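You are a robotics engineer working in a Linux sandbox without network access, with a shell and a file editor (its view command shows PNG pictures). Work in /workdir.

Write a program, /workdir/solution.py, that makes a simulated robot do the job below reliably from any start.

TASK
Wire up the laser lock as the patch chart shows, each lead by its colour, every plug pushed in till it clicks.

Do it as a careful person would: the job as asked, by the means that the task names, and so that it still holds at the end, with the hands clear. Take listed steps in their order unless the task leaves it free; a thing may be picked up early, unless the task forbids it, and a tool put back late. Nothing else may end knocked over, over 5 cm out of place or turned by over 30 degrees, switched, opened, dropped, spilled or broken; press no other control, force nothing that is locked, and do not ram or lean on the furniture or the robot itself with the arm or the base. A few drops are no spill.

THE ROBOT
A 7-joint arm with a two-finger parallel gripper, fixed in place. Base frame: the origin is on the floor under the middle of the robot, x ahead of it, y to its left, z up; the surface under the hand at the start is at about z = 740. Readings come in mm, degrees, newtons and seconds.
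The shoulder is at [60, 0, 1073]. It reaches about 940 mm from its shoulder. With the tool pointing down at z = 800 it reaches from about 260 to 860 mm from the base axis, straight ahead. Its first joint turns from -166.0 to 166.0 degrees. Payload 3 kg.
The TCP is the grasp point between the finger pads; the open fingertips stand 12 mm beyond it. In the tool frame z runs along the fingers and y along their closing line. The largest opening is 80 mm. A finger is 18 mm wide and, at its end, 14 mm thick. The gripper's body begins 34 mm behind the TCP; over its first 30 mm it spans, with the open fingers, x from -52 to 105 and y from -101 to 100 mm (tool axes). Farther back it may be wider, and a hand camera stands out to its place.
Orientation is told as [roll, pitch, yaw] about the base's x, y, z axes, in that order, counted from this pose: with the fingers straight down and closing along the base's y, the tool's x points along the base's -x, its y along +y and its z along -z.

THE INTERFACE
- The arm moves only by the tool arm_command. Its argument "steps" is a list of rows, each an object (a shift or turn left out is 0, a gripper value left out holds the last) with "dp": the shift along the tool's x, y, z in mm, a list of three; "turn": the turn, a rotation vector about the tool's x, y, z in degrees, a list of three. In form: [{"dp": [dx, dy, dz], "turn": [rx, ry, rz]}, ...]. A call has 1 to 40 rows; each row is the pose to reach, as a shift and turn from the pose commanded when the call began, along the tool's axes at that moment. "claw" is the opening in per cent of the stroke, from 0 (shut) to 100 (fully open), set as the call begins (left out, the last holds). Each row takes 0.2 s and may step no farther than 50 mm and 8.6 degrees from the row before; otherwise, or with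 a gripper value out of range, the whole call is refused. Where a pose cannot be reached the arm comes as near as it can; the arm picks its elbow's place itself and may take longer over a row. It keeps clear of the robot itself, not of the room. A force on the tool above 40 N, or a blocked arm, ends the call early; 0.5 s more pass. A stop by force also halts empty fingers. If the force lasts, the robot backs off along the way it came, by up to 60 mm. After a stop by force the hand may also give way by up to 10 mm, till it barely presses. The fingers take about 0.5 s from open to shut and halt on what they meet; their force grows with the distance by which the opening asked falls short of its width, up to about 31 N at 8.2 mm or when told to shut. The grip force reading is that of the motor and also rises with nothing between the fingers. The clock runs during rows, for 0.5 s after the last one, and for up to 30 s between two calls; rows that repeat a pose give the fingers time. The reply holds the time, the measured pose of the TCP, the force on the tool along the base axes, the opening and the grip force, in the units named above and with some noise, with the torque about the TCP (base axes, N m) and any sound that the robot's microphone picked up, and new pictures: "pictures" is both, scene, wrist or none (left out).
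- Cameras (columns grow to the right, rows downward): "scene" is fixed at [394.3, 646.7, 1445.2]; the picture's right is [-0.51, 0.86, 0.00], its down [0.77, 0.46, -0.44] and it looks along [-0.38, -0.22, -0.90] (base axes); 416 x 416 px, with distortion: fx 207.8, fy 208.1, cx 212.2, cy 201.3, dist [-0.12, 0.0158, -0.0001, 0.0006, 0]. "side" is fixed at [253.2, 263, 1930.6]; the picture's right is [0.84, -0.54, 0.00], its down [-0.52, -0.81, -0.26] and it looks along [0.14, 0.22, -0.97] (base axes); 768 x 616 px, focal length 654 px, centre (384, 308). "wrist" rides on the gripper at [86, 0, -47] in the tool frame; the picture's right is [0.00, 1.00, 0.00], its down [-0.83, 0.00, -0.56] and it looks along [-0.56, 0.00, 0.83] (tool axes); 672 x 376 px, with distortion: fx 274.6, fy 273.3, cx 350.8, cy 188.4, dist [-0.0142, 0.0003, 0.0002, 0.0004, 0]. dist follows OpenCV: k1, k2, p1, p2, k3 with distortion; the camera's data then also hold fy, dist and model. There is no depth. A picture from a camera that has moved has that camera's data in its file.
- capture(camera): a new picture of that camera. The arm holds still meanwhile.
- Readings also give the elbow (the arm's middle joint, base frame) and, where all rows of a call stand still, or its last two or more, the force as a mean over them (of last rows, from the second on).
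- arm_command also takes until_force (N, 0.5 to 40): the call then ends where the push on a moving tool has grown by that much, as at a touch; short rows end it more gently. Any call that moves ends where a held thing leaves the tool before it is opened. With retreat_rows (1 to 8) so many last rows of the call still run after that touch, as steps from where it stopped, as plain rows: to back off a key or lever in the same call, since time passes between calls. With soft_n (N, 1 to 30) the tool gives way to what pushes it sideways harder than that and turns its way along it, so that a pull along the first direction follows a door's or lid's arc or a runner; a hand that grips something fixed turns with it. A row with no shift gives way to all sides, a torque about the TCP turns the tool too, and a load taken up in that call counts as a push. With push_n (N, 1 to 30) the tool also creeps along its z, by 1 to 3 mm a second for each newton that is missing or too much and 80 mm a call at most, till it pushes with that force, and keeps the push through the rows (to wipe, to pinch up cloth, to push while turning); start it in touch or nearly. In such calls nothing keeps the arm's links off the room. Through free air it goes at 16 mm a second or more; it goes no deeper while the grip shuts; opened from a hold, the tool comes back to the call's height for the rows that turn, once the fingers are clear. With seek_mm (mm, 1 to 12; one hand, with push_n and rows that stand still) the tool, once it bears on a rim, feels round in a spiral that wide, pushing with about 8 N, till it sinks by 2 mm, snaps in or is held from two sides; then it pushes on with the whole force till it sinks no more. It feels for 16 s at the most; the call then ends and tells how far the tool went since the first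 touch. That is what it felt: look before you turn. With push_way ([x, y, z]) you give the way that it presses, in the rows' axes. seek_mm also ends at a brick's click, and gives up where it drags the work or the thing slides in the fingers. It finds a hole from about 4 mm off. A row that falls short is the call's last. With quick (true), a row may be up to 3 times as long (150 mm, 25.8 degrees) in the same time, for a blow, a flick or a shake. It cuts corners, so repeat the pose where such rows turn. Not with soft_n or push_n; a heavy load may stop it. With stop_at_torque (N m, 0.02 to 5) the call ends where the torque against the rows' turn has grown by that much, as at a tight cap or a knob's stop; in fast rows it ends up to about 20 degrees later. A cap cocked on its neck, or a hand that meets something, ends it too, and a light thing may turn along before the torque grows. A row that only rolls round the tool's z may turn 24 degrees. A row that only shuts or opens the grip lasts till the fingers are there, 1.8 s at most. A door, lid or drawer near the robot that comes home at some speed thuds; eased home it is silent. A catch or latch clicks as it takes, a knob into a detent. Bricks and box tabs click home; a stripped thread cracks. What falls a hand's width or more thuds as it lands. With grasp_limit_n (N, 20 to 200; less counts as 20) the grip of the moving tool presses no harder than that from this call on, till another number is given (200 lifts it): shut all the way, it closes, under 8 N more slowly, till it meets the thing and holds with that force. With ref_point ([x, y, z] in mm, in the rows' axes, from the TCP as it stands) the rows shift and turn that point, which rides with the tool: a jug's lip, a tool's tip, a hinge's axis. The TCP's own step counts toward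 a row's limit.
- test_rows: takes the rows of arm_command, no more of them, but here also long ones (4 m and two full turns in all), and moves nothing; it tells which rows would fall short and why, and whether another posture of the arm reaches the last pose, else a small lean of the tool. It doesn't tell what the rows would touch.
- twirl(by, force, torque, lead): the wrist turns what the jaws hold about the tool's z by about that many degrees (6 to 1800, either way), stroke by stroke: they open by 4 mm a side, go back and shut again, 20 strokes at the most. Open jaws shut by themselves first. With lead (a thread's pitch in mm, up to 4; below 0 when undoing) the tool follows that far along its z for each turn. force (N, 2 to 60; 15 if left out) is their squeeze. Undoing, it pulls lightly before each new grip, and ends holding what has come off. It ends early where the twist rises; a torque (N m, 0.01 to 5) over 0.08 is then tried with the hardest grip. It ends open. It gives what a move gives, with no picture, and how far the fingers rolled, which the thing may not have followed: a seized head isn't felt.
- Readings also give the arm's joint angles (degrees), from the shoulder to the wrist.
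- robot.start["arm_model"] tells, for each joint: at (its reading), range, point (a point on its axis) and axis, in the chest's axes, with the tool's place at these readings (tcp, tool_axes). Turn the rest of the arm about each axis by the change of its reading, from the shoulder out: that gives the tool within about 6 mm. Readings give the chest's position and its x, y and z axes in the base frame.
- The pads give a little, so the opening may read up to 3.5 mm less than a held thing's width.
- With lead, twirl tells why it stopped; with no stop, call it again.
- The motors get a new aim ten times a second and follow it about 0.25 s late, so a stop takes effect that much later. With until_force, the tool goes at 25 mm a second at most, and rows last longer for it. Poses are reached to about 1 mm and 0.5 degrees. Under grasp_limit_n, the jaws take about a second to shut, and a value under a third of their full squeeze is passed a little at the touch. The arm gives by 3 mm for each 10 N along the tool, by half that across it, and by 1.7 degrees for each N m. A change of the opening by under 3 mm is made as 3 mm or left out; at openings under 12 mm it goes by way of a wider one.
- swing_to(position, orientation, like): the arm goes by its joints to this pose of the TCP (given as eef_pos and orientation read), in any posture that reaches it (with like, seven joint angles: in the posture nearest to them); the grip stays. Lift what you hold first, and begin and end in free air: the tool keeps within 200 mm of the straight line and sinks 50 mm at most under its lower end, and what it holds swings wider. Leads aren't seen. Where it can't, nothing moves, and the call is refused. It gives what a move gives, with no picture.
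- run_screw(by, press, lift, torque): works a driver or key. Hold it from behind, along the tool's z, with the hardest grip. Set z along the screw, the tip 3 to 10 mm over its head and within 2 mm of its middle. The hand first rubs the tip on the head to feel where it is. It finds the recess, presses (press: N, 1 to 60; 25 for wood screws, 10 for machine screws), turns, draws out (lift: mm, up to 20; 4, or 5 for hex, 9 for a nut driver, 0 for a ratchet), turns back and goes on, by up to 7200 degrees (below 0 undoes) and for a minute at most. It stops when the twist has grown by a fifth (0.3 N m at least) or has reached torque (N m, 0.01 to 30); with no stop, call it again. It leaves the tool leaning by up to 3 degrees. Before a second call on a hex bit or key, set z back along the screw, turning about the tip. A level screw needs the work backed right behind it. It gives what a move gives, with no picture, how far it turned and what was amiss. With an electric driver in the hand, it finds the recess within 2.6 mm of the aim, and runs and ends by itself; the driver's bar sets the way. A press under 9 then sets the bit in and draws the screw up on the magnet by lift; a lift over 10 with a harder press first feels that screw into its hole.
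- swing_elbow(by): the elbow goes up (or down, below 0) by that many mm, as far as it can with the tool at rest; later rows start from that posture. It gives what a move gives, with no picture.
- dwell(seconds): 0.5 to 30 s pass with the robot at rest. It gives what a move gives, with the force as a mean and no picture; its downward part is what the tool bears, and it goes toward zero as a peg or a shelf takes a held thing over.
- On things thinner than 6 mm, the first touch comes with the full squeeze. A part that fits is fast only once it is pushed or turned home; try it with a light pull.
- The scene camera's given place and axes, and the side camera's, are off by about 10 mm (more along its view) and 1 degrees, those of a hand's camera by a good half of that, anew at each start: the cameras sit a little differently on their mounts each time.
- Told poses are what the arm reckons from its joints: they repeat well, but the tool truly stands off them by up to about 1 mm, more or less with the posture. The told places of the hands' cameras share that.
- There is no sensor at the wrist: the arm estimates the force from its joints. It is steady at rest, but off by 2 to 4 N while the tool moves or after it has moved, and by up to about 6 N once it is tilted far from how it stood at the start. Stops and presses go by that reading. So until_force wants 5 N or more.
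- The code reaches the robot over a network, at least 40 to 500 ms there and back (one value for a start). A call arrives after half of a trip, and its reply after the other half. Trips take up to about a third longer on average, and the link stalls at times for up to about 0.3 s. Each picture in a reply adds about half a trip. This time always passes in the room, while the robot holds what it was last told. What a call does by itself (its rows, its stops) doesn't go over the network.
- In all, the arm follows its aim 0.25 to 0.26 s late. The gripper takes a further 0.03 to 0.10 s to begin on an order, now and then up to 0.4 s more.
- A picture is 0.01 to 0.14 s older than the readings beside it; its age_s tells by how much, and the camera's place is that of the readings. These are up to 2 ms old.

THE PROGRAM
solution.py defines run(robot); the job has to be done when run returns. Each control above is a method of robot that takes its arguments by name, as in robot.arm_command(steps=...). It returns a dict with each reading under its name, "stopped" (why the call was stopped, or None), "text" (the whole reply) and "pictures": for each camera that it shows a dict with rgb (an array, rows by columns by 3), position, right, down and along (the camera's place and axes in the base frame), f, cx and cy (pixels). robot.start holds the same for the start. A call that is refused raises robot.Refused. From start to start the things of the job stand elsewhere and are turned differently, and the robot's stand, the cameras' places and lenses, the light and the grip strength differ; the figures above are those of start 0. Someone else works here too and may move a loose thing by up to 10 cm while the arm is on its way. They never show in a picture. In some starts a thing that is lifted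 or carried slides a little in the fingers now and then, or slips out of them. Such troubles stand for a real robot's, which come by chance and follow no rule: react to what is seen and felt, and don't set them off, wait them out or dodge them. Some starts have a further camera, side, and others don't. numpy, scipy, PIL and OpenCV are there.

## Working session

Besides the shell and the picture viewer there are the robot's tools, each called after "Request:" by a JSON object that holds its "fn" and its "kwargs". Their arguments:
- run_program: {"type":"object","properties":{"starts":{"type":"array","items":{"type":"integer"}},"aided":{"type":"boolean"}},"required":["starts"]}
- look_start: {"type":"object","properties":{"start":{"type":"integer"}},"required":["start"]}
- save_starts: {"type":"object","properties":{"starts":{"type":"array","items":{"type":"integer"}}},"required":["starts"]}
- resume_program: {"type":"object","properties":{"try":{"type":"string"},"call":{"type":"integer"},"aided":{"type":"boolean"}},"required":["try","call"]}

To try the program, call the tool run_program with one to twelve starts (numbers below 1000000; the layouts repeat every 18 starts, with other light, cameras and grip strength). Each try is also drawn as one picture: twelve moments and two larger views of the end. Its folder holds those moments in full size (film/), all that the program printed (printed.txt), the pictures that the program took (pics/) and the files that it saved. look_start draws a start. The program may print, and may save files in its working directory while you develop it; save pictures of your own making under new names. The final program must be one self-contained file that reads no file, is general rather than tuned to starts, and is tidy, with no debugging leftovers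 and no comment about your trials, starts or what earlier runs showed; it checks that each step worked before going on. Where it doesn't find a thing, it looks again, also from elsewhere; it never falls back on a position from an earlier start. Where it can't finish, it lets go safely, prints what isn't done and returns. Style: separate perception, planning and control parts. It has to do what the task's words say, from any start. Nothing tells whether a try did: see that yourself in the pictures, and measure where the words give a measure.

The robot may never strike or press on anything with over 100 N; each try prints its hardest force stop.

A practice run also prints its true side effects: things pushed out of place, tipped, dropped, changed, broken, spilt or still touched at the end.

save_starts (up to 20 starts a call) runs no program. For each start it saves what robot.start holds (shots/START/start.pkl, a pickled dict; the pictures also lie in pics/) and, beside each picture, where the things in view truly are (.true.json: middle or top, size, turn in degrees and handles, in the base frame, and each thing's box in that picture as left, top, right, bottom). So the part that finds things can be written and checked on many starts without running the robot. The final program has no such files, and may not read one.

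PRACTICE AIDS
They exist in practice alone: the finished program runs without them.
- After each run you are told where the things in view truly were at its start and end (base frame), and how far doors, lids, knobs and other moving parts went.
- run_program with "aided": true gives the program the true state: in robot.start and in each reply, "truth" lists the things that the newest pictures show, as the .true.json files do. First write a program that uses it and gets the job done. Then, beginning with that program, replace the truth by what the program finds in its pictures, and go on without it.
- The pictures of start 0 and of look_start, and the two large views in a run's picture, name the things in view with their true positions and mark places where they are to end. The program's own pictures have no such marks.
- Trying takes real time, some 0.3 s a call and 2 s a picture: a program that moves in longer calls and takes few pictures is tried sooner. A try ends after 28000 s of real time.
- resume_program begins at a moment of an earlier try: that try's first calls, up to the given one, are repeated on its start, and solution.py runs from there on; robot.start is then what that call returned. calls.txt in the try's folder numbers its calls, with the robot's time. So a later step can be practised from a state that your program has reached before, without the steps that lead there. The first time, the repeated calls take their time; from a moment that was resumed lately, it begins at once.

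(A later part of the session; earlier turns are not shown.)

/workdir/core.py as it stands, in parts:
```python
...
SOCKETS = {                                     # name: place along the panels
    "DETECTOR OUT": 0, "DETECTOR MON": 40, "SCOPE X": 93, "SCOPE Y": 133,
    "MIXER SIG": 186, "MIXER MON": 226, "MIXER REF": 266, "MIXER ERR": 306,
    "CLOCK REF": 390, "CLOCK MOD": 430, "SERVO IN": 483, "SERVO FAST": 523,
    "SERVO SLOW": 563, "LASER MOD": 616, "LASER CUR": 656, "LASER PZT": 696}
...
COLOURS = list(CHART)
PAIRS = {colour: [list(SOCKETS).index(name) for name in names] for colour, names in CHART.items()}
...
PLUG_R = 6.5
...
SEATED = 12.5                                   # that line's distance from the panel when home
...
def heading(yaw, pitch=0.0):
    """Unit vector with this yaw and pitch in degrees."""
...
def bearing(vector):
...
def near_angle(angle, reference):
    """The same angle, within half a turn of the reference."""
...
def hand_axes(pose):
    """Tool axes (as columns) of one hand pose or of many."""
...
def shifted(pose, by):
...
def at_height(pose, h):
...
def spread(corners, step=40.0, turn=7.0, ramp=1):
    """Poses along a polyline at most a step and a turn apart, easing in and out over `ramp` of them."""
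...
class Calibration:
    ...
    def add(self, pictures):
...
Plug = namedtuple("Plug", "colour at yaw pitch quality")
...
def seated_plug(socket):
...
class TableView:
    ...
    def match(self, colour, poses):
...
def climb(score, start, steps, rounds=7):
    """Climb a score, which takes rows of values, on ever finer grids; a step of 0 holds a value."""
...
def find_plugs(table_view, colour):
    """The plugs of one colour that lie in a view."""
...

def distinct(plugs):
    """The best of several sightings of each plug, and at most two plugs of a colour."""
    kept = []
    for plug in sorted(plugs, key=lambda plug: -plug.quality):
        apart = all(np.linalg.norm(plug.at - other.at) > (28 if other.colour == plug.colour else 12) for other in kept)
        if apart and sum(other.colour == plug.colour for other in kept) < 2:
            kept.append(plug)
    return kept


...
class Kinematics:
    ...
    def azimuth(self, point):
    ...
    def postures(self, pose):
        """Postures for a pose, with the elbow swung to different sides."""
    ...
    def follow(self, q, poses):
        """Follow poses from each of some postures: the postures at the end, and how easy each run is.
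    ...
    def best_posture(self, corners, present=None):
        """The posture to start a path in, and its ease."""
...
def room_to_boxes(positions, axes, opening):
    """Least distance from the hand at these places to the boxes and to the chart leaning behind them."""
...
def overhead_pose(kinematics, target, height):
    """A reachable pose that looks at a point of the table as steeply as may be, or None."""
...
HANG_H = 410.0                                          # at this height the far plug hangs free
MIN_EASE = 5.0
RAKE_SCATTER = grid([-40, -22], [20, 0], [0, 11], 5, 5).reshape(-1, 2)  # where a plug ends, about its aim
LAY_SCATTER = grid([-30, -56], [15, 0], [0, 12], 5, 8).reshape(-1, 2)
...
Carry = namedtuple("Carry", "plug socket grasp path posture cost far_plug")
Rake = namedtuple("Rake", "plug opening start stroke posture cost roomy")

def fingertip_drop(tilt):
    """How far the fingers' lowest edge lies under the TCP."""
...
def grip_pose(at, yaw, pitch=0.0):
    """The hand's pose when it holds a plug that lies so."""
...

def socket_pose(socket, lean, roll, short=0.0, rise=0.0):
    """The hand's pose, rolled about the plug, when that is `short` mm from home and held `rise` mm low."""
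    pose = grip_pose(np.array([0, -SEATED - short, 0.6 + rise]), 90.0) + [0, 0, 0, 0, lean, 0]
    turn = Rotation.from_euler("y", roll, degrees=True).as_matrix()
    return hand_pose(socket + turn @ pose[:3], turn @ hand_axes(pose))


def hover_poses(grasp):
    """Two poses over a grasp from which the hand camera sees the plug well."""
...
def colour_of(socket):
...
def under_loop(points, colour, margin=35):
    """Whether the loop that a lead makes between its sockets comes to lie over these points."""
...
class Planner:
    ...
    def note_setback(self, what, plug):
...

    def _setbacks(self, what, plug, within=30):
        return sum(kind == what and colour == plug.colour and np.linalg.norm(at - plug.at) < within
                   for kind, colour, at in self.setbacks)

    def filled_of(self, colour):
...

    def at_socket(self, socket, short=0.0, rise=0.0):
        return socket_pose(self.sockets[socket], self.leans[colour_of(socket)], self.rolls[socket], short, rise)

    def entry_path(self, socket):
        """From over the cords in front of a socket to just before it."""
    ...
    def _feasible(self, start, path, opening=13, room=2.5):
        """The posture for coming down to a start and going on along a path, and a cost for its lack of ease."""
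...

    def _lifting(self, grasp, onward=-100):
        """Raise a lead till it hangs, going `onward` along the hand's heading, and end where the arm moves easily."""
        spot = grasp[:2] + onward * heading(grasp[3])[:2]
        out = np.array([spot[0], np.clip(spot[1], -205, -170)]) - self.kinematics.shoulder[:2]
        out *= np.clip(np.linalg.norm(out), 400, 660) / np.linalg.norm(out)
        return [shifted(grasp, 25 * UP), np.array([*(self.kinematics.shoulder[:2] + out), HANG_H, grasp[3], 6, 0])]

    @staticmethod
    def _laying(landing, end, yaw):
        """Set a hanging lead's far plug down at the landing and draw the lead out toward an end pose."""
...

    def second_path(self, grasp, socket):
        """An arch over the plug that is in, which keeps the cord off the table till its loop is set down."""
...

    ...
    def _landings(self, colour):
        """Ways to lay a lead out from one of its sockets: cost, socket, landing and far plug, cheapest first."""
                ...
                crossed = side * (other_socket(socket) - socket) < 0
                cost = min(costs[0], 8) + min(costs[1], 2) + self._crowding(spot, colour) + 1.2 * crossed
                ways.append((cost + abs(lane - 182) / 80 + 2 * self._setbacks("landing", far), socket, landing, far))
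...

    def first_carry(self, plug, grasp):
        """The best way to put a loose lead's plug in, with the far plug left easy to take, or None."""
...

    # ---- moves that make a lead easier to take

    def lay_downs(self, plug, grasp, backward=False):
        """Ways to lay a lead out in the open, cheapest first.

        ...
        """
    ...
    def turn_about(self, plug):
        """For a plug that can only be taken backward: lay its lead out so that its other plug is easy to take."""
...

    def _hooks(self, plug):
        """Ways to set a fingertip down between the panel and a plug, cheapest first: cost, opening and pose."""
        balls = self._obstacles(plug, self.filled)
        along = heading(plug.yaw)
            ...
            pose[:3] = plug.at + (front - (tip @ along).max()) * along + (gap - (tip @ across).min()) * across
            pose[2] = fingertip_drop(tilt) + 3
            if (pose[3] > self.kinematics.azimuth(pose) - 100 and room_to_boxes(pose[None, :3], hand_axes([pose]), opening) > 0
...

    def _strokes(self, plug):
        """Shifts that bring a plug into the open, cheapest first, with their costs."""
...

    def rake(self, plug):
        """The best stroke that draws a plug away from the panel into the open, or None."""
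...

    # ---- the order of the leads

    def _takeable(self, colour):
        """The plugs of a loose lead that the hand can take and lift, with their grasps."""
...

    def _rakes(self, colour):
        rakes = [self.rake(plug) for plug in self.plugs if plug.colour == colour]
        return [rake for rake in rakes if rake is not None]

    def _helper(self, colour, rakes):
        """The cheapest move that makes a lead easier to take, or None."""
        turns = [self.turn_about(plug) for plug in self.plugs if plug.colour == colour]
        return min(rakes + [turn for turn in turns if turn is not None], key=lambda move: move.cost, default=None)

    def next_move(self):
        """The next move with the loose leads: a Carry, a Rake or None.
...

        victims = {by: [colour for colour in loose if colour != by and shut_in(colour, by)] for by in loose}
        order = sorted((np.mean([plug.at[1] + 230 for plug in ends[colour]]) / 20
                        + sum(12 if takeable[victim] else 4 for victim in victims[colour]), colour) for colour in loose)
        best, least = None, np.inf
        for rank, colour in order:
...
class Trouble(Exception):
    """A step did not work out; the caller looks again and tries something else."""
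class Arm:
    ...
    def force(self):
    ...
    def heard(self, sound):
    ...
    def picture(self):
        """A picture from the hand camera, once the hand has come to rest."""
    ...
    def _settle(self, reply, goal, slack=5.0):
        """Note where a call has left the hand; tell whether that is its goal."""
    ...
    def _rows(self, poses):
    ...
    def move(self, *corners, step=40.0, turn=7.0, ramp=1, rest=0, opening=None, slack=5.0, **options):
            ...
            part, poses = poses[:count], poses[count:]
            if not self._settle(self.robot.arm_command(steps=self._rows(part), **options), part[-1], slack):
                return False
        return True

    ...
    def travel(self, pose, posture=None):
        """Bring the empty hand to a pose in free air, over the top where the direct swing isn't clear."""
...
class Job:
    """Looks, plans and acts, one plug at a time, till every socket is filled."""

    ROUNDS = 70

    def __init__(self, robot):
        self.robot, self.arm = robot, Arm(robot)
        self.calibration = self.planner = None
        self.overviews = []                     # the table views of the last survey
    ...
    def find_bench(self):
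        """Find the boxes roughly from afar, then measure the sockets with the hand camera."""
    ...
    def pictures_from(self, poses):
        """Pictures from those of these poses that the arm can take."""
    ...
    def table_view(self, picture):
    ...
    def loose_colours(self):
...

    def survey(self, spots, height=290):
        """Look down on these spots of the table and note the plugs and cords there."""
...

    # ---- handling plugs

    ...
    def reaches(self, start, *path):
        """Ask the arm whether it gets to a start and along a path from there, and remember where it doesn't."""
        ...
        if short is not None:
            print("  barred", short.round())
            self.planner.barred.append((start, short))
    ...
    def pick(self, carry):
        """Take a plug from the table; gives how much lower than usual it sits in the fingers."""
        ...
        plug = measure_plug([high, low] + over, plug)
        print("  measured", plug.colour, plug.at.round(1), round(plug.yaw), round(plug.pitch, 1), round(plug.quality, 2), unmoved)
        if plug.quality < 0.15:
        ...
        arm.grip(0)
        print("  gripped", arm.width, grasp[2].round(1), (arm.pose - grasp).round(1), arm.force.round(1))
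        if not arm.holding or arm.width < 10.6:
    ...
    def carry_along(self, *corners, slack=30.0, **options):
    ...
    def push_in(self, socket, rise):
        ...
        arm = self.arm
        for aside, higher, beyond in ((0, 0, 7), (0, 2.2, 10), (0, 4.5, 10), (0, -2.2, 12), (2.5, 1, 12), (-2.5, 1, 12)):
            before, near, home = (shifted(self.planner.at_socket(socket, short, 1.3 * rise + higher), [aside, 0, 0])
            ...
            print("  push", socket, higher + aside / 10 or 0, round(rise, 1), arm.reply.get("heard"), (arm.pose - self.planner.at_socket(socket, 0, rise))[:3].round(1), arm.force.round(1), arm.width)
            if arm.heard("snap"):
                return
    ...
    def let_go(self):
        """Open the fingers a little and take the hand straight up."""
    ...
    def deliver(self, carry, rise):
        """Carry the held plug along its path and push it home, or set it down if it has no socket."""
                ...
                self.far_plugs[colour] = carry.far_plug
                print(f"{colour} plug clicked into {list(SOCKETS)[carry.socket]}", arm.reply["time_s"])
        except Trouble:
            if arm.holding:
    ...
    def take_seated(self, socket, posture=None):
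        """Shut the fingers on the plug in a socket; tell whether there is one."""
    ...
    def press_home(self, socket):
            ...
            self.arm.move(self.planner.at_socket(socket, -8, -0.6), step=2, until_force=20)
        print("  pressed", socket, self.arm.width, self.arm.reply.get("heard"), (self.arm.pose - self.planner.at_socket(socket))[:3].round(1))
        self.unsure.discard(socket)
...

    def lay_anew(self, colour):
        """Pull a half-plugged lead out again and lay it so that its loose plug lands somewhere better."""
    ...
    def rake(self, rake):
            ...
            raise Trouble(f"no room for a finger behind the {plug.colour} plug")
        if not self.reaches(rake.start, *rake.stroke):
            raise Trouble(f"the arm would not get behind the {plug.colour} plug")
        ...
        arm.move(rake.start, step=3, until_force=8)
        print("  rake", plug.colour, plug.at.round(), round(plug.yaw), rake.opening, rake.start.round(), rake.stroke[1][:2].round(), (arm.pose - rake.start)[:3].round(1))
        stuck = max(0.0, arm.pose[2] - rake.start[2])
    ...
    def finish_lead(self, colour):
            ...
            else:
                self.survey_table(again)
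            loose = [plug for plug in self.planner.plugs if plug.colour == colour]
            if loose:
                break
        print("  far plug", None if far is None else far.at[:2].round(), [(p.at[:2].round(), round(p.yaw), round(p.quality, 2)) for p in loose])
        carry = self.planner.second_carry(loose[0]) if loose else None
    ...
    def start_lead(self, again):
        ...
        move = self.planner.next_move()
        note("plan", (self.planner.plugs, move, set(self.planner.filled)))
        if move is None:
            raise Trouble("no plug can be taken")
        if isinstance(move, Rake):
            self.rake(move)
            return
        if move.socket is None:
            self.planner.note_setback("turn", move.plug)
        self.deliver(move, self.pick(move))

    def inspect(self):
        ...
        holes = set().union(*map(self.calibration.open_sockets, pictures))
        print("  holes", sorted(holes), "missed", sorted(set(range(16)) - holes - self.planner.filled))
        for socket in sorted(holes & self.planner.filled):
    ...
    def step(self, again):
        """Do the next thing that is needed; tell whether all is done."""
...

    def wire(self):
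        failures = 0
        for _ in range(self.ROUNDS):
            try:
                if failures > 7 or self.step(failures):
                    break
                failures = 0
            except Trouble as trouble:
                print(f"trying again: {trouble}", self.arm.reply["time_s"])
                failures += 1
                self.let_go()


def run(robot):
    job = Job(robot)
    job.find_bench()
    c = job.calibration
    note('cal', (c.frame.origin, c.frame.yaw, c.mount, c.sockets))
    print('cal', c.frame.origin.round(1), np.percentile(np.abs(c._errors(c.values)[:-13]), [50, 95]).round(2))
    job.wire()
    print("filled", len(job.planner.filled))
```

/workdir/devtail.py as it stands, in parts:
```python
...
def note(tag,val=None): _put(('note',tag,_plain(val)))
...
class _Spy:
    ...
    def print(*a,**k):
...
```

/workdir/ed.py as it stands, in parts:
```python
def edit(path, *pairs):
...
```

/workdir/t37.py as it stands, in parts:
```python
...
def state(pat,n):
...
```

```bash
cd /workdir && cp -r src src_017 && cat > e50.py <<'EOF'
from ed import edit
edit('src/20_plugs.py',
('''def distinct(plugs):''','''def refit_plug(table_view, plug):
    """A known plug, fitted to another view."""
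    pose, quality = climb(lambda poses: table_view.match(plug.colour, poses), [*plug.at, plug.yaw, 0], (2, 2, 0, 5, 0))
    return Plug(plug.colour, pose[:3], pose[3], 0.0, quality)


def distinct(plugs):'''))
edit('src/40_plan.py',
('''MIN_EASE = 5.0
''','''DROOP = 53.0                                            # how far behind the TCP the cord then hangs
MIN_EASE = 5.0
'''),
('''"plug opening start stroke posture cost roomy")''','''"plug on_cord opening start stroke posture cost roomy")'''),
('''def socket_pose(socket, lean, roll, short=0.0, rise=0.0):
    """The hand's pose, rolled about the plug, when that is `short` mm from home and held `rise` mm low."""
    pose = grip_pose(np.array([0, -SEATED - short, 0.6 + rise]), 90.0) + [0, 0, 0, 0, lean, 0]
''','''def socket_pose(socket, lean, roll, short=0.0, rise=0.0, dip=0.0):
    """The hand's pose, rolled about the plug, when that is `short` mm from home.

    The plug is taken to sit `rise` mm low in the fingers and to dip by so many degrees.
    """
    pose = grip_pose(np.array([0, -SEATED - short, 0.6 + rise]), 90.0, dip) + [0, 0, 0, 0, lean, 0]
'''),
('''    def at_socket(self, socket, short=0.0, rise=0.0):
        return socket_pose(self.sockets[socket], self.leans[colour_of(socket)], self.rolls[socket], short, rise)
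''','''    def at_socket(self, socket, short=0.0, rise=0.0, dip=0.0):
        return socket_pose(self.sockets[socket], self.leans[colour_of(socket)], self.rolls[socket], short, rise, dip)
'''),
('''    def _setbacks(self, what, plug, within=30):''','''    def forget_setbacks(self):
        self.setbacks, self.barred = [], []

    def _setbacks(self, what, plug, within=30):'''),
(('''    @staticmethod
    def _laying(''','''    def second_path('''),'''    def _laying(self, landing, end, yaw):
        """Set a hanging lead's far plug down at the landing and draw the lead out toward an end pose."""
        line = np.r_[end[:2] - landing[:2], 0]
        length = np.linalg.norm(line)
        held = max(yaw, self.kinematics.azimuth(landing) - 75)          # the last joint turns little farther
        aside = DROOP * (heading(held) - heading(yaw))
        stages = ((DROOP, HANG_H, 0, 6), (DROOP, 355, 0, 6), (110, 335, 0, 6), (180, 300, 0, 6),
                  (255, 250, 0, 8), (300, 190, 0.3, 10), (length, 135, 0.85, 15))
        return [np.array([*(landing + line * min(1, along / length) + aside * (1 - turned))[:2], h,
                          held + turned * (end[3] - held), tilt, 0]) for along, h, turned, tilt in stages]

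'''),
('cost = min(costs[0], 8) + min','cost = min(costs[0], 20) + min'),
('''    def _hooks(self, plug):
        """Ways to set a fingertip down between the panel and a plug, cheapest first: cost, opening and pose."""
''','''    def _hooks(self, plug, clearance):
        """Ways to set a fingertip down between the panel and a plug, cheapest first: cost, opening and pose."""
'''),
('pose[2] = fingertip_drop(tilt) + 3','pose[2] = fingertip_drop(tilt) + clearance'),
(('''    def rake(self, plug):''','''    # ---- the order of the leads'''),'''    def _catches(self, plug):
        """Places along the cord behind a plug, each given as if a plug lay there."""
        cord, spot = self.cords[plug.colour], plug.at[:2] - 24 * heading(plug.yaw)[:2]
        for reach in (55, 90, 125, 160):
            ring = cord.data[np.abs(np.linalg.norm(cord.data - plug.at[:2], axis=1) - reach) < 2]
            if len(ring):
                stretch = cord.data[cord.query_ball_point(ring[np.linalg.norm(ring - spot, axis=1).argmin()], 14)]
                ahead, spot = spot - stretch.mean(axis=0), stretch.mean(axis=0)
                along = np.linalg.svd(stretch - spot, full_matrices=False)[2][0]
                yaw = bearing(along * np.sign(along @ ahead))
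                yield plug._replace(at=np.r_[spot, PLUG_R] + 26 * heading(yaw), yaw=yaw)

    def rake(self, plug, catch=None):
        """The best stroke that draws a plug into the open, by its boot or by a catch on its cord, or None."""
        on_cord, hooked = catch is not None, catch or plug
        tries = self._setbacks("rake", plug)
        if abs(heading(hooked.yaw)[0]) < 0.45 or tries > 2 + 2 * on_cord or self._setbacks("rake", plug, np.inf) > 7:
            return None
        strokes, clearance = self._strokes(hooked)[:2], 0.4 if on_cord else 3
        for cost, opening, start in islice(self._hooks(hooked, clearance), 30 if strokes else 0):
            level = np.r_[start[:2], fingertip_drop(15) + clearance, start[3], 15, 0]
            for stroke_cost, shift in strokes:
                stroke = [shifted(level, shift * min(1, 45 / -shift[1])), shifted(level, shift)]
                posture, strain = self._feasible(start, stroke + [at_height(stroke[1], 100)], opening, -0.5)
                if posture is not None:
                    total = cost + stroke_cost + strain + 2 * tries + on_cord * (2 + np.linalg.norm(hooked.at - plug.at) / 60)
                    return Rake(plug, on_cord, opening, start, stroke, posture, total, cost < 1.3 and not on_cord)
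        return None

    def in_the_way(self):
        """The fewest finished leads that have to come out again to uncover an end of a loose one."""
        done = [colour for colour in COLOURS if len(self.filled_of(colour)) == 2]
        places = [plug.at - 10 * heading(plug.yaw) for plug in self.plugs]
        places = places or [tree.data for colour, tree in self.cords.items() if colour not in done]
        covers = [[colour for colour in done if under_loop(place, colour, 45).any()] for place in places]
        return min(filter(None, covers), key=len, default=[])

'''),
('''        turns = [self.turn_about(plug) for plug in self.plugs if plug.colour == colour]
        return min(rakes + [turn for turn in turns if turn is not None], key=lambda move: move.cost, default=None)
''','''        ends = [plug for plug in self.plugs if plug.colour == colour]
        moves = rakes + list(filter(None, map(self.turn_about, ends)))
        if not moves:
            moves = list(filter(None, (self.rake(plug, catch) for plug in ends for catch in self._catches(plug))))
        return min(moves, key=lambda move: move.cost, default=None)
'''),
('''        rakes = [self.rake(plug) for plug in self.plugs if plug.colour == colour]
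        return [rake for rake in rakes if rake is not None]
''','''        return list(filter(None, (self.rake(plug) for plug in self.plugs if plug.colour == colour)))
'''),
('''        order = sorted((np.mean([plug.at[1] + 230 for plug in ends[colour]]) / 20
''','''        order = sorted((np.mean([plug.at[1] + 230 for plug in ends[colour]]) / 20
                        + 3 * self._setbacks("landing", ends[colour][0], np.inf)
'''),
('''    # ---- moves that make a lead easier to take
''','''    def relay(self, socket, aside):
        """The way to lay a half-plugged lead anew from its socket, or to lay it aside; or None."""
        plug = Plug(colour_of(socket), seated_plug(self.sockets[socket]), 90.0, 0.0, 1.0)
        drawn = self.at_socket(socket, 22, -0.6)
        failed = self._setbacks("landing", plug, np.inf)
        carry = None if aside or failed % 3 == 0 < failed else self.first_carry(plug, drawn)
        return carry or next(self.lay_downs(plug, drawn), None)

    def unplugging(self, socket):
        """The way to lay a finished lead's plug down in front of its socket."""
        plug = Plug(colour_of(socket), seated_plug(self.sockets[socket]), 90.0, 0.0, 1.0)
        drawn = self.at_socket(socket, 22, -0.6)
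        path = [shifted(drawn, [0, -40, 15]), at_height(shifted(drawn, [0, -60, 0]), 36)]
        return Carry(plug, None, drawn, path, self.kinematics.best_posture([*hover_poses(drawn), drawn, *path])[0], 0.0, None)

    # ---- moves that make a lead easier to take
'''))
edit('src/50_arm.py',
('''            if not self._settle(self.robot.arm_command(steps=self._rows(part), **options), part[-1], slack):
                return False
''','''            try:
                reply = self.robot.arm_command(steps=self._rows(part), **options)
            except self.robot.Refused as refusal:
                raise Trouble(f"a move was refused: {refusal}") from None
            if not self._settle(reply, part[-1], slack):
                return False
'''))
edit('src/60_job.py',
(('''    def survey(self, spots''','''    # ---- handling plugs'''),'''    def survey(self, places, height=290, keep=False):
        """Look down on the table at these places along it and note the plugs and cords, anew or besides those known."""
        arm, planner = self.arm, self.planner
        if arm.opening < 70:
            arm.move(arm.pose, opening=80)
        places = sorted(places, reverse=bool(arm.pose[0] > 340))
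        poses = [overhead_pose(arm.kinematics, np.array([*place, 0.0]), height) for place in places]
        views = [self.table_view(picture) for picture in self.pictures_from(pose for pose in poses if pose is not None)]
        found = [plug for view in views for colour in self.loose_colours() for plug in find_plugs(view, colour)]
        self.overviews = views + (self.overviews if keep else [])
        planner.plugs = distinct(found + (planner.plugs if keep else []))
        planner.cords = {colour: KDTree(np.vstack([view.cord(colour) for view in self.overviews] + [np.zeros((0, 2))]))
                         for colour in COLOURS}

    def survey_table(self, again):
        """Look over the whole table, from other places when looking again, and once more if a plug is missing."""
        for look in (again, again + 1):
            places = (-20, 340, 700) if not look else np.array([-90, 170, 440, 720]) + (look * 37) % 90
            self.survey([(u, -105) for u in places], 290 - 20 * (look % 3), keep=look > again)
            if len(self.planner.plugs) >= len(SOCKETS) - len(self.planner.filled):
                break

    def find_again(self, plug):
        """From over a plug, find it and its neighbours anew; gives that view and the plug."""
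        view = self.table_view(self.arm.picture())
        found = [other for colour in self.loose_colours() for other in find_plugs(view, colour)]
        alike = [other for other in found if other.colour == plug.colour and np.linalg.norm(other.at - plug.at) < 25
                 and abs(near_angle(other.yaw - plug.yaw, 0)) < 35]
        plug = max(alike + [refit_plug(view, plug)], key=lambda sighting: sighting.quality)
        if plug.quality < 0.42:
            raise Trouble(f"the {plug.colour} plug is not where it was")
        near = distinct([plug._replace(quality=1.0)] + found)
        self.planner.plugs = near + [old for old in self.planner.plugs if all(
            new.colour != old.colour or np.linalg.norm(new.at - old.at) > 25 for new in near)]
        return view, plug

'''),
('''            print("  barred", short.round())''','''            print("  barred", short.round())  # DEV'''),
('''round(plug.quality, 2), unmoved)''','''round(plug.quality, 2), unmoved)  # DEV'''),
('''(arm.pose - grasp).round(1), arm.force.round(1))''','''(arm.pose - grasp).round(1), arm.force.round(1))  # DEV'''),
(('''        for aside, higher, beyond in''','''            if arm.heard("snap")'''),'''        for aside, higher, dip, beyond in self.PUSHES:
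            before, near, home = (shifted(self.planner.at_socket(socket, short, 1.3 * rise + higher, dip), [aside, 0, 0])
                                  for short in (16, 12, -beyond))
            self.carry_along(before, rest=1, slack=4)
            arm.move(near, home, step=2, until_force=24)
            print("  push", socket, (aside, higher, dip), round(rise, 1), arm.reply.get("heard"), (arm.pose - self.planner.at_socket(socket, 0, rise))[:3].round(1), arm.force.round(1), arm.width)  # DEV
'''),
('''    ROUNDS = 70
''','''    ROUNDS = 70
    # Aims for a plug that may have shifted in the fingers: aside, higher, its dip, and how far past home.
    PUSHES = ((0, 0, 1, 7), (0, 1.2, 3, 10), (0, 1.2, 7, 10), (0, 4.5, 0, 10), (0, 1.5, 12, 10), (0, -2.2, 0, 12),
              (2.5, 1, 3, 12), (-2.5, 1, 3, 12))
'''),
('''                print(f"{colour} plug clicked into {list(SOCKETS)[carry.socket]}", arm.reply["time_s"])
''','''                print(f"{colour} plug clicked into {list(SOCKETS)[carry.socket]}")
                print("  at", arm.reply["time_s"])  # DEV
'''),
('''self.planner.at_socket(socket))[:3].round(1))''','''self.planner.at_socket(socket))[:3].round(1))  # DEV'''),
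(('''    def lay_anew(self, colour):''','''        if not self.reaches(rake.start'''),'''    def pull_out(self, socket, carry):
        """Draw the plug out of a socket and take it along a carry."""
        arm, colour = self.arm, colour_of(socket)
        if carry is None:
            raise Trouble(f"no other way to lay the {colour} lead")
        if not self.take_seated(socket, carry.posture):
            raise Trouble(f"the {colour} plug was not in its socket")
        self.unsure.add(socket)
        if not self.reaches(carry.grasp, *carry.path):
            raise Trouble(f"the arm would not get through with the {colour} plug")
        pops = arm.pops
        arm.move(carry.grasp, step=2)
        arm.pops = pops + (not arm.holding)     # without the plug in hand, the socket has to be looked at
        print("  pulled", socket, carry.socket, arm.reply.get("heard"), arm.width, arm.reply["stopped"])  # DEV
        if arm.holding:
            self.planner.filled.discard(socket)
            self.unsure.discard(socket)
        self.deliver(carry, 0.0)

    def lay_anew(self, colour):
        """Pull a half-plugged lead out again and lay it so that its loose plug lands somewhere better."""
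        socket, = self.planner.filled_of(colour)
        if self.far_plugs.get(colour) is not None:
            self.planner.note_setback("landing", self.far_plugs[colour])
        self.pull_out(socket, self.planner.relay(socket, aside=False))

    def take_out(self, colour):
        """Take a finished lead out again and lay it aside."""
        print(f"the {colour} lead comes out again, as it shuts another one in")
        first, second = PAIRS[colour]
        self.pull_out(first, self.planner.unplugging(first))
        self.pull_out(second, self.planner.relay(second, aside=True))

    def rake(self, rake):
        """Draw a plug away from the panel with a fingertip."""
        arm, planner, plug = self.arm, self.planner, rake.plug
        planner.note_setback("rake", plug)
        arm.travel(hover_poses(rake.start)[0], rake.posture)
        if not rake.on_cord:
            plug = self.find_again(plug)[1]
            rake = planner.rake(plug)
        if rake is None:
            raise Trouble(f"no room for a finger behind the {plug.colour} plug")
'''),
('''        print("  rake", plug.colour, plug.at.round(), round(plug.yaw), rake.opening, rake.start.round(), rake.stroke[1][:2].round(), (arm.pose - rake.start)[:3].round(1))''',
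 '''        print("  rake", plug.colour, rake.on_cord, plug.at.round(), round(plug.yaw), rake.opening, rake.start.round(), rake.stroke[1][:2].round(), (arm.pose - rake.start)[:3].round(1))  # DEV'''),
('''round(p.quality, 2)) for p in loose])''','''round(p.quality, 2)) for p in loose])  # DEV'''),
('''        note("plan", (self.planner.plugs, move, set(self.planner.filled)))
        if move is None:
            raise Trouble("no plug can be taken")
        if isinstance(move, Rake):
            self.rake(move)
            return
        if move.socket is None:
            self.planner.note_setback("turn", move.plug)
        self.deliver(move, self.pick(move))
''','''        note("plan", (planner.plugs, move, set(planner.filled)))  # DEV
        if isinstance(move, Rake):
            self.rake(move)
        elif move is not None:
            if move.socket is None:
                planner.note_setback("turn", move.plug)
            self.deliver(move, self.pick(move))
        else:
            planner.forget_setbacks()
            covers = planner.in_the_way() if again > 1 else []
            if not covers:
                raise Trouble("no plug can be taken")
            for colour in covers:
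                self.take_out(colour)
'''),
('''        self.survey_table(again)
        move = self.planner.next_move()
''','''        planner = self.planner
        self.survey_table(again)
        move = planner.next_move()
'''),
('''set(range(16)) - holes - self.planner.filled))''','''set(range(16)) - holes - self.planner.filled))  # DEV'''),
(('''    def wire(self):''',None),'''    def wire(self):
        """Work on till all is done or nothing helps any more; tell which."""
        failures = 0
        for _ in range(self.ROUNDS):
            try:
                if self.step(failures):
                    return True
                failures = 0
            except Trouble as trouble:
                print(f"trying again: {trouble}")
                print("  at", self.arm.reply["time_s"])  # DEV
                failures += 1
                self.let_go()
                if failures > 7:
                    break
        return False


def run(robot):
    job = Job(robot)
    try:
        job.find_bench()
        note("cal", (job.calibration.frame.origin, job.calibration.frame.yaw, job.calibration.mount, job.calibration.sockets))  # DEV
        if job.wire():
            print("all eight leads are in, and every plug has clicked")
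            return
    except Trouble as trouble:
        print(f"stopped: {trouble}")
    filled = job.planner.filled if job.planner else set()
    print("not plugged in:", ", ".join(name for socket, name in enumerate(SOCKETS) if socket not in filled) or "none")
    print("not checked:", ", ".join(list(SOCKETS)[socket] for socket in sorted(job.unsure & filled)) or "none")
'''))
EOF
python3 e50.py && cat > build.sh <<'EOF'
#!/bin/bash
cd /workdir; cat src/*.py > core.py
if [ "$1" = final ]; then grep -v '# DEV$' core.py > solution.py; else cat core.py devtail.py > solution.py; fi
python3 -c "import solution"
EOF
./build.sh && cat top.py | head -40; grep -n "clicked\|trying\|push" t25.py t28.py t32.py pl.py | head -20; nproc
```

```text
# top.py run [from to]: rectified overhead mosaics of each survey
from data import *
from mont import mont
import sys
def surveys(pat):
    L=load(pat); o,y,m,S=[e[2] for e in L if e[0]=='note' and e[1]=='cal'][0]; F=Frame(o,y); out=[]; cur=[]; on=False
    for e in L:
        if e[0]=='note' and e[1]=='cal': on=True
        if not on: continue
        if e[0]=='call' and 'eef_pos' in e[4]:
            r=e[4]; h=F.local(r['eef_pos'])[2]
            if 'wrist' in r['pictures'] and h>170 and r['width']>60:
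                v=View(pic(r),F,m); v.n=e[1]; v.hand=hand_pose(F.local(r['eef_pos']),F.axes.T@Rotation.from_euler('xyz',r['orientation'],degrees=True).as_matrix()@FINGERS_DOWN); v.opening=r['width']; cur.append(v)
            elif cur and (h<165 or r['width']<60): out.append([cur,None]); cur=[]
        if e[0]=='note' and e[1]=='plan': out.append([cur,e[2]]); cur=[]
    if cur: out.append([cur,None])
    return out,S,F,L
def mosaic(views,cell=1.5):
    G=grid([-270,60,4],[cell,0,0],[0,-cell,0],int(1220/cell),int(360/cell)); im=np.zeros(G.shape,np.uint8); best=np.full(G.shape[:2],1e9)
    for v in views:
        d=np.where(v.shows(G),np.linalg.norm(G-v.eye,axis=2),1e9); k=d<best; im[k]=v.sample(G)[k]; best=np.minimum(best,d)
    return gam(im)
if __name__=='__main__':
    SS,S,F,L=surveys(sys.argv[1]); a,b=(int(sys.argv[2]),int(sys.argv[3])) if len(sys.argv)>2 else (0,9999); ims=[];lab=[]
    px=lambda p:(int((p[0]+270)/1.5),int((60-p[1])/1.5))
    for views,plan in SS:
        if not views or not a<=views[0].n<=b: continue
        im=mosaic(views); t=str(views[0].n)
        if plan and plan[1]:
            m=plan[1]; cv2.circle(im,px(m['plug']['at']),14,(255,255,255)); t+=f" {m['_']} {m['plug']['colour']} {m.get('socket','')}"
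            P=m.get('path') or m.get('stroke'); cv2.polylines(im,[np.array([px(m['plug']['at'])]+[px(p) for p in P])],False,(255,255,0))
            if m.get('far_plug'): cv2.drawMarker(im,px(m['far_plug']['at']),(255,255,0),markerSize=8)
        ims.append(im); lab.append(t)
    mont(ims[:14],2,labels=lab[:14])
t28.py:9:    for n,v,hand,s,rise,res,w in pushes(d[5:]):
t32.py:1:# held plug (truth) in hand coords before each push
t32.py:17:        if e[0]=='print' and e[1].startswith('  push') and last:
2
```

```bash
cd /workdir && (python3 t37.py > o37.txt 2>&1 &) ; time python3 t13.py 016 2>&1 | cut -c1-420; cat o37.txt
```

```text
016_start149 16 28.8 {} [] yellow>2@-161,-190 c1.6; rake purple[406, -62] o0 c3; blue>7@42,-175 c2.0; rake orange[-38, -121] o0 c0; red>0@273,-160 c1.4; white>6@539,-160 c0.1; purple>9@703,-160 c0.1; black>15@423,-160 c0.1; orange>14@383,-160 c0.1; rake green[-116, -11] o0 c1; green>5@-47,-160 c0.1
016_start150 16 27.0 {} [] blue>7@579,-160 c1.1; purple>13@353,-175 c0.2; rake green[197, -45] o0 c7; red>4@459,-160 c3.3; turn green@[ 430. -170.]; green>3@397,-175 c0.8; rake white[680, -45] o0 c1; white>6@530,-175 c0.1; black>15@424,-160 c0.1; rake orange[-70, -105] o0 c0; orange>11@788,-175 c0.1; yellow>1@313,-160 c22.1
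016_start151 16 26.6 {} [] black>12@827,-175 c0.1; orange>11@796,-160 c0.1; rake green[17, -61] o0 c1; red>4@459,-160 c3.8; green>5@-38,-175 c1.8; rake white[281, -68] o0 c1; white>6@539,-160 c0.9; rake purple[452, -39] o0 c2; blue>10@210,-160 c0.1; purple>9@157,-160 c1.3; yellow>1@313,-160 c22.1
016_start152 16 29.6 {} [] black>12@836,-160 c0.1; rake yellow[475, -112] o0 c1; purple>9@703,-160 c0.4; rake white[255, -111] o0 c4; blue>7@570,-175 c1.1; white>8@126,-175 c0.8; rake orange[52, -142] o0 c0; rake green[34, -88] o0 c4; red>4@-87,-160 c0.1; green>5@-47,-160 c0.1; rake yellow[475, -160] o0 c1; orange>11@796,-160 c0.1; yellow>2@-161,-190 c1.3
016_start153 16 18.0 {} [] blue>10@219,-175 c0.1; yellow>1@313,-160 c1.3; white>6@539,-160 c0.1; orange>14@383,-160 c0.1; rake purple[735, -43] o0 c1; purple>13@343,-160 c0.1; black>15@423,-160 c0.1; red>4@-87,-160 c0.1; rake green[-125, -42] o0 c0; green>3@406,-160 c0.3
016_start154 16 27.0 {} [] rake green[56, -92] o0 c6; red>4@-87,-160 c2.0; yellow>2@366,-160 c2.3; green>3@397,-175 c0.5; rake white[645, -160] o0 c1; black>15@432,-175 c0.1; rake orange[421, -106] o0 c0; orange>14@383,-160 c0.5; rake purple[350, -97] o0 c0; blue>10@210,-160 c0.1; purple>13@343,-160 c0.1; white>8@117,-160 c0.1
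016_start155 16 22.5 {} [] blue>7@579,-160 c0.6; rake green[19, -44] o0 c2; red>4@450,-175 c1.3; green>3@397,-175 c0.2; rake yellow[813, -135] o0 c1; yellow>2@366,-160 c1.3; rake purple[720, -85] o0 c0; purple>9@694,-175 c0.1; rake white[678, -41] o0 c1; black>15@423,-160 c0.1; white>8@117,-160 c0.1; orange>14@383,-160 c0.1
016_start156 16 18.5 {} [] yellow>2@357,-175 c2.5; rake orange[329, -30] o0 c2; blue>7@579,-160 c0.1; orange>14@383,-160 c0.1; rake black[-89, -85] o0 c0; black>15@432,-175 c0.9; rake green[208, -35] o0 c5; red>4@-87,-160 c0.4; turn green@[-130. -170.]; green>3@397,-175 c0.1; rake purple[751, -76] o0 c0; purple>9@703,-160 c0.1; rake white[818, -30] o0 c1; white>8@117,-160 c0.1
016_start157 16 30.2 {} [] rake purple[427, -58] o0 c2; blue>7@579,-160 c1.0; rake black[157, -83] o0 c2; red>4@-78,-175 c0.1; rake yellow[640, -53] o0 c1; black>12@836,-160 c0.2; white>8@126,-175 c0.1; orange>11@796,-160 c0.1; yellow>1@313,-160 c1.0; purple>9@703,-160 c0.1; green>5@-47,-160 c0.1
016_start158 16 21.8 {} [] red>4@459,-160 c2.0; black>12@836,-160 c0.1; orange>11@796,-160 c1.0; rake purple[308, -67] o0 c1; rake white[398, -39] o0 c2; blue>7@579,-160 c0.1; purple>9@703,-160 c0.1; white>8@117,-160 c0.1; yellow>2@-161,-190 c1.3; rake green[-116, 18] o0 c1; green>5@-47,-160 c0.1
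016_start159 16 28.0 {} [] red>4@-87,-160 c3.9; yellow>2@357,-175 c2.8; turn black@[ 290. -170.]; black>12@290,-160 c1.3; rake orange[351, -100] o0 c1; rake purple[436, -79] o0 c2; blue>7@579,-160 c0.1; purple>9@703,-160 c0.1; orange>11@250,-160 c2.1; rake white[433, -143] o0 c0; white>8@117,-160 c0.1; rake green[-88, -13] o0 c1; green>3@397,-175 c0.1
016_start160 16 23.4 {} [] red>4@-95,-145 c2.1; rake white[321, -72] o0 c3; blue>10@219,-175 c0.5; yellow>2@-161,-190 c1.8; black>15@423,-160 c0.1; white>8@117,-160 c0.1; rake green[-121, -70] o0 c0; green>3@406,-160 c0.3; rake purple[804, -67] o0 c0; purple>9@703,-160 c0.1; rake orange[-56, -41] o78 c1; orange>14@383,-160 c0.1
016_start150 [('yellow', [465.0, -150.0]), ('red', [437.0, -239.0]), ('red', [793.0, -245.0]), ('yellow', [811.0, -132.0]), ('green', [-115.0, -11.0]), ('green', [195.0, -187.0])]
   0.1 4 [ -87. -160.] 0.0
   0.1 4 [ -78. -175.] 0.0
   0.9 4 [ -95. -145.] 0.6
   1.3 4 [ -68. -190.] 1.0
   7.1 4 [ 450. -175.] 2.8
   7.8 4 [ 459. -160.] 4.4
   10.1 4 [ 467. -145.] 5.8
   22.4 0 [ 273. -160.] 0.3
   22.8 0 [ 264. -175.] 0.8
Carry red [ 437. -239.] c7.1 4 [ 450. -175.] [  49.    9.    1.  138.   22.   49. -145.] 3.822490930557251
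016_start149 [('yellow', [457.0, -188.0]), ('green', [-116.0, -12.0]), ('orange', [-47.0, -157.0]), ('red', [799.0, -221.0]), ('green', [237.0, -63.0]), ('red', [444.0, -217.0]), ('yellow', [810.0, -148.0]), ('orange', [277.0, -18.0])]
   0.9 0 [ 264. -175.] 0.4
   1.1 0 [ 273. -160.] 0.8
   2.2 4 [ -87. -160.] 2.1
   2.5 0 [ 254. -190.] 1.1
   2.6 4 [ -95. -145.] 2.3
   2.7 4 [ -78. -175.] 2.6
   3.3 4 [ -68. -190.] 3.0
   3.6 0 [ 281. -145.] 2.0
   5.7 4 [ 459. -160.] 4.4
Carry red [ 799. -221.] c0.9 0 [ 264. -175.] [  5.  44. -29.  97.  19.  26.  17.] 1.2711305618286133
016_start157 [('yellow', [640.0, -203.0]), ('yellow', [322.0, -46.0]), ('black', [60.0, -215.0]), ('black', [-44.0, 17.0])]
   1.3 2 [-161. -190.] 1.0
   1.7 1 [ 304. -175.] 0.7
   2.0 1 [ 313. -160.] 1.0
   2.1 2 [ 357. -175.] 0.4
   2.5 2 [ 366. -160.] 0.8
   2.9 1 [ 294. -190.] 1.3
   3.6 1 [ 321. -145.] 1.9
   3.9 2 [ 347. -190.] 1.2
   4.6 2 [ 374. -145.] 1.9
Carry yellow [ 640. -203.] c1.3 2 [-161. -190.] [ 57.  26. -59. 139.   8.  19.  61.] 1.7001888751983643
016_start151 [('yellow', [724.0, -172.0]), ('purple', [452.0, -39.0]), ('yellow', [368.0, -200.0]), ('purple', [799.0, 5.0])]
   1.3 2 [-161. -190.] 1.0
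   22.8 1 [ 304. -175.] 0.7
   23.1 1 [ 313. -160.] 1.0
   23.4 1 [ 294. -190.] 1.2
   23.7 2 [ 357. -175.] 0.4
   24.0 1 [ 321. -145.] 1.8
   24.1 2 [ 366. -160.] 0.8
   24.6 2 [ 347. -190.] 1.2
   25.2 2 [ 374. -145.] 1.8
Rake purple [799.   5.] c2.2 [767.   8.  18. 107.  30.   0.] o0 [ 824. -182.] 2.2285094261169434
real	5m26.205s
user	5m24.292s
sys	0m0.854s
```

```bash
cd /workdir && cat > t41.py <<'EOF'
from t37 import *
for pat,n,col,sock in (('016_start150',300,'red',4),('016_start151',445,'yellow',2)):
    P,V=state(pat,n); K=P.kinematics; print('shoulder',K.shoulder,'mast',K.mast,K.yaw)
    for plug,grasp in P._takeable(col):
        for cost,socket,landing,far in P._landings(col)[:1]:
            entry=P.entry_path(socket); laying=P._laying(landing,entry[0],near_angle(bearing(entry[0][:2]-landing[:2]),90))
            path=P._lifting(grasp)+laying+entry
            corners=[*hover_poses(grasp),grasp,*path]
            poses=spread([grasp,*path],20); print(plug.at,plug.yaw,'room',room_to_boxes(poses[:,:3],hand_axes(poses),13))
            q=K.postures(corners[0]); E=[]; Q=[]
            for a,b in zip([corners[0]]+corners,corners):
                q,e=K.follow(q,spread([a,b],50,10)); E.append(e); Q.append(q)
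            E=np.array(E); k=E.min(axis=0).argmax()
            for c,e,qq in zip(corners,E,Q): print('  ',c,round(e[k]),qq[k],round(e.max()))
EOF
python3 t41.py
```

```text
shoulder [ 208. -605.  333.] mast [ -12. -440. -740.] 0.03695742841009061
[ 437. -239.    6.] 177.81123130163198 room 9.73393294112837
   [ 468. -240.  140.  178.   21.    0.] 30 [  34.    9.   16.  138.   19.   48. -142.] 30
   [ 448. -239.   58.  178.   21.    0.] 30 [  36.   20.   16.  139.   20.   35. -144.] 30
   [ 448. -239.   17.  178.   21.    0.] 30 [  36.   27.   16.  138.   19.   30. -144.] 30
   [ 448. -239.   42.  178.   21.    0.] 30 [  36.   23.   16.  139.   19.   33. -144.] 30
   [ 548. -205.  410.  178.    6.    0.] 30 [  34.   -4.   13.  111.    6.   77. -132.] 30
   [ -85. -133.  410.   52.    6.    0.] -33 [ 26. -42.  77. 108.  37.  81.  43.] -2
   [ -85. -133.  355.   52.    6.    0.] -510 [ 26. -44.  81. 114.  40.  74.  42.] -510
   [ -31. -113.  335.   52.    6.    0.] -43 [ 22. -43.  81. 118.  40.  70.  36.] 3
   [ 35. -89. 300.  52.   6.   0.] -51 [ 15. -41.  85. 122.  41.  64.  29.] 15
   [105. -63. 250.  52.   8.   0.] -41 [  3. -40.  93. 125.  43.  55.  20.] 30
   [152. -55. 190.  63.  10.   0.] -40 [ -8. -37. 105. 129.  48.  42.   2.] 30
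   [183. -59. 135.  84.  15.   0.] -32 [-23. -32. 121. 133.  58.  25. -32.] 30
   [186. -63.  89.  90.  21.   0.] -19 [-39. -32. 141. 132.  80.  13. -58.] 30
   [186. -44.  65.  90.  21.   0.] -20 [-42. -37. 143. 126.  84.  14. -60.] 30
   [186. -41.  51.  90.  21.   0.] -19 [-44. -39. 145. 125.  87.  14. -63.] 30
[ 793. -245.    6.] -1.0300087992320002 room 9.73393294112837
   [ 762. -245.  140.   -1.   21.    0.] 30 [-14.  45.  54. 109. -74.  45.  83.] 30
   [ 782. -245.   58.   -1.   21.    0.] 30 [ -8.  54.  46. 102. -82.  42.  86.] 30
   [ 782. -245.   17.   -1.   21.    0.] 30 [ -6.  59.  43. 100. -85.  41.  88.] 30
   [ 782. -245.   42.   -1.   21.    0.] 30 [ -7.  56.  45. 101. -83.  42.  87.] 30
   [ 682. -205.  410.   -1.    6.    0.] 30 [-26.  30.  82.  96. -35.  78.  63.] 30
   [ -85. -133.  410.   52.    6.    0.] -1 [-22.   3. 147. 110.  -8.  71.  75.] 1
   [ -85. -133.  355.   52.    6.    0.] -510 [-23.   1. 146. 116.  -7.  63.  75.] -510
   [ -31. -113.  335.   52.    6.    0.] 4 [-26.   2. 143. 120.  -8.  59.  70.] 5
   [ 35. -89. 300.  52.   6.   0.] 17 [-29.   0. 139. 124.  -7.  53.  62.] 19
   [105. -63. 250.  52.   8.   0.] 26 [-34.  -6. 136. 128.  -3.  43.  52.] 30
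   [152. -55. 190.  63.  10.   0.] 20 [-40. -13. 138. 132.   6.  30.  30.] 30
   [183. -59. 135.  84.  15.   0.] 17 [-56. -17. 152. 138.  20.  13.  -5.] 30
   [186. -63.  89.  90.  21.   0.] 8 [-59. -26. 161. 134.  65.   3. -50.] 30
   [186. -44.  65.  90.  21.   0.] 5 [-59. -32. 160. 128.  72.   5. -55.] 30
   [186. -41.  51.  90.  21.   0.] 5 [-59. -34. 161. 126.  77.   5. -59.] 30
shoulder [ 209. -604.  334.] mast [ -11. -439. -739.] 0.025610163172377076
[ 724. -172.    6.] 2.2277446983679994 room 9.73393294112837
   [ 693. -173.  140.    2.   21.    0.] 30 [ 73.  31. -30. 117.  -0.  20.  46.] 30
   [ 713. -172.   58.    2.   21.    0.] 30 [ 66.  43. -24. 112.   4.  14.  44.] 30
   [ 713. -172.   17.    2.   21.    0.] 30 [ 65.  48. -23. 109.   5.  11.  44.] 30
   [ 713. -172.   42.    2.   21.    0.] 30 [ 66.  45. -24. 111.   4.  13.  44.] 30
   [ 613. -176.  410.    2.    6.    0.] 30 [ 77.   3. -30. 105.  -3.  68.  46.] 30
   [-164. -159.  410.   60.    6.    0.] -964 [115.   2.  18. 105.  -6.  71.  74.] -964
   [-164. -159.  355.   60.    6.    0.] -22 [115.   4.  17. 111.  -8.  64.  75.] 4
   [-113. -134.  335.   60.    6.    0.] -16 [111.   2.  15. 116.  -7.  60.  69.] -4
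   [ -51. -102.  300.   60.    6.    0.] -2 [108.   3.  11. 120.  -7.  54.  63.] 9
   [ 16. -69. 250.  60.   8.   0.] 14 [104.   7.   7. 124. -10.  44.  58.] 30
   [ 63. -55. 190.  69.  10.   0.] 25 [100.  12.   5. 129. -13.  32.  47.] 30
   [ 90. -60. 135.  86.  15.   0.] 30 [ 97.  16.   4. 135. -20.  15.  34.] 30
   [ 93. -63.  89.  90.  21.   0.] 27 [107.  24.  -9. 137. -33.  -1.  43.] 30
   [ 93. -44.  65.  90.  21.   0.] 28 [106.  29.  -9. 132. -33.  -2.  42.] 30
   [ 93. -41.  51.  90.  21.   0.] 27 [107.  32. -10. 131. -33.  -3.  43.] 30
[ 368. -200.    6.] 184.672176058368 room 9.73393294112837
   [ 399. -198.  140.  185.   21.    0.] 30 [ 118.   16.  -58.  137.   39.   55. -154.] 30
   [ 379. -200.   58.  185.   21.    0.] 30 [ 112.   29.  -46.  136.   55.   50. -164.] 30
   [ 379. -200.   17.  185.   21.    0.] 30 [ 108.   35.  -41.  134.   62.   49. -169.] 30
   [ 379. -200.   42.  185.   21.    0.] 29 [ 110.   31.  -44.  135.   58.   50. -166.] 30
   [ 479. -191.  410.  185.    6.    0.] 30 [ 122.  -21.  -59.  117.  -13.   78. -116.] 30
   [-164. -159.  410.   60.    6.    0.] -1155 [118.   2.  14. 105.  -6.  71.  74.] -1155
   [-164. -159.  355.   60.    6.    0.] -23 [118.   4.  14. 111.  -7.  64.  75.] 13
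   [-113. -134.  335.   60.    6.    0.] -16 [115.   2.  11. 116.  -7.  60.  69.] 5
   [ -51. -102.  300.   60.    6.    0.] -2 [111.   3.   8. 120.  -7.  54.  63.] 3
   [ 16. -69. 250.  60.   8.   0.] 14 [107.   7.   4. 124. -10.  44.  58.] 23
   [ 63. -55. 190.  69.  10.   0.] 24 [103.  12.   2. 129. -12.  32.  46.] 30
   [ 90. -60. 135.  86.  15.   0.] 30 [100.  16.   1. 135. -18.  15.  32.] 30
   [ 93. -63.  89.  90.  21.   0.] 25 [109.  24. -10. 137. -29.  -1.  39.] 30
   [ 93. -44.  65.  90.  21.   0.] 26 [108.  29. -10. 132. -29.  -2.  39.] 30
   [ 93. -41.  51.  90.  21.   0.] 25 [108.  32. -10. 131. -29.  -4.  40.] 30
```

```bash
cd /workdir && cat > t42.py <<'EOF'
from t37 import *
def trace(K,corners):
    q=K.postures(corners[0]); E=[]; Q=[]
    for a,b in zip([corners[0]]+corners,corners):
        q,e=K.follow(q,spread([a,b],50,10)); E.append(e); Q.append(q)
    E=np.array(E); k=np.maximum(E,-30).min(axis=0).argmax()
    for c,e,qq in zip(corners,E,Q): print('  ',c,round(e[k]),qq[k],round(e.max()))
if __name__=='__main__':
    P,V=state('016_start151',445); K=P.kinematics
    for u,s in ((313,2),(366,1)):
        spot=np.array([u,-170,6.5]); g=grip_pose(spot,-15); print(u,K.azimuth(spot))
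        trace(K,[*hover_poses(g),g,*P.second_path(g,s)])
EOF
python3 t42.py
```

```text
313 76.49485073814981
   [ 284. -162.  140.  -15.   21.    0.] 8 [149.  12. -62. 145. -17.  35. 116.] 13
   [ 303. -167.   58.  -15.   21.    0.] 3 [134.  28. -47. 144.  -1.  21. 106.] 3
   [ 303. -167.   17.  -15.   21.    0.] 4 [128.  34. -39. 143.   3.  16. 105.] 4
   [ 303. -167.   42.  -15.   21.    0.] 2 [131.  30. -44. 144.   1.  19. 105.] 2
   [ 229. -135.  150.  -15.   12.    0.] 6 [144.  11. -53. 141.  -5.  36. 110.] 6
   [ 119. -130.  230.   38.    8.    0.] 17 [152.  -6. -50. 140. -18.  42.  78.] 22
   [  93. -120.  220.   90.   10.    0.] 10 [159.  -4. -56. 143. -12.  30.  23.] 30
   [  93. -105.  115.   90.   15.    0.] -3 [146.  19. -36. 143.  33.  10. -10.] 30
   [ 93. -63.  89.  90.  21.   0.] -9 [131.  27. -20. 135.  45.   1. -21.] 30
   [ 93. -44.  65.  90.  21.   0.] -7 [126.  32. -16. 130.  47.  -0. -24.] 30
   [ 93. -41.  51.  90.  21.   0.] -4 [123.  34. -13. 128.  48.  -2. -25.] 30
366 70.08460407398883
   [ 337. -162.  140.  -15.   21.    0.] 8 [125.   9. -46. 143. -26.  34. 116.] 19
   [ 356. -167.   58.  -15.   21.    0.] 11 [117.  25. -39. 143. -16.  20. 110.] 16
   [ 356. -167.   17.  -15.   21.    0.] 14 [113.  32. -35. 141. -12.  15. 110.] 15
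   [ 356. -167.   42.  -15.   21.    0.] 14 [116.  28. -38. 142. -14.  18. 110.] 15
   [ 282. -135.  150.  -15.   12.    0.] 15 [121.   8. -37. 141. -12.  35. 109.] 17
   [ 172. -130.  230.   38.    8.    0.] 20 [128.  -6. -32. 142. -16.  40.  70.] 27
   [  40. -120.  220.   90.   10.    0.] 25 [138.  -0. -28. 140.  -7.  31.  25.] 27
   [  40. -105.  115.   90.   15.    0.] 3 [134.  17. -23. 141.   5.   9.  18.] 30
   [ 40. -63.  89.  90.  21.   0.] -7 [130.  26. -19. 136.   9.   0.  15.] 30
   [ 40. -44.  65.  90.  21.   0.] -6 [125.  31. -16. 131.  10.  -1.  14.] 30
   [ 40. -41.  51.  90.  21.   0.] -5 [124.  34. -14. 130.  10.  -2.  14.] 30
```

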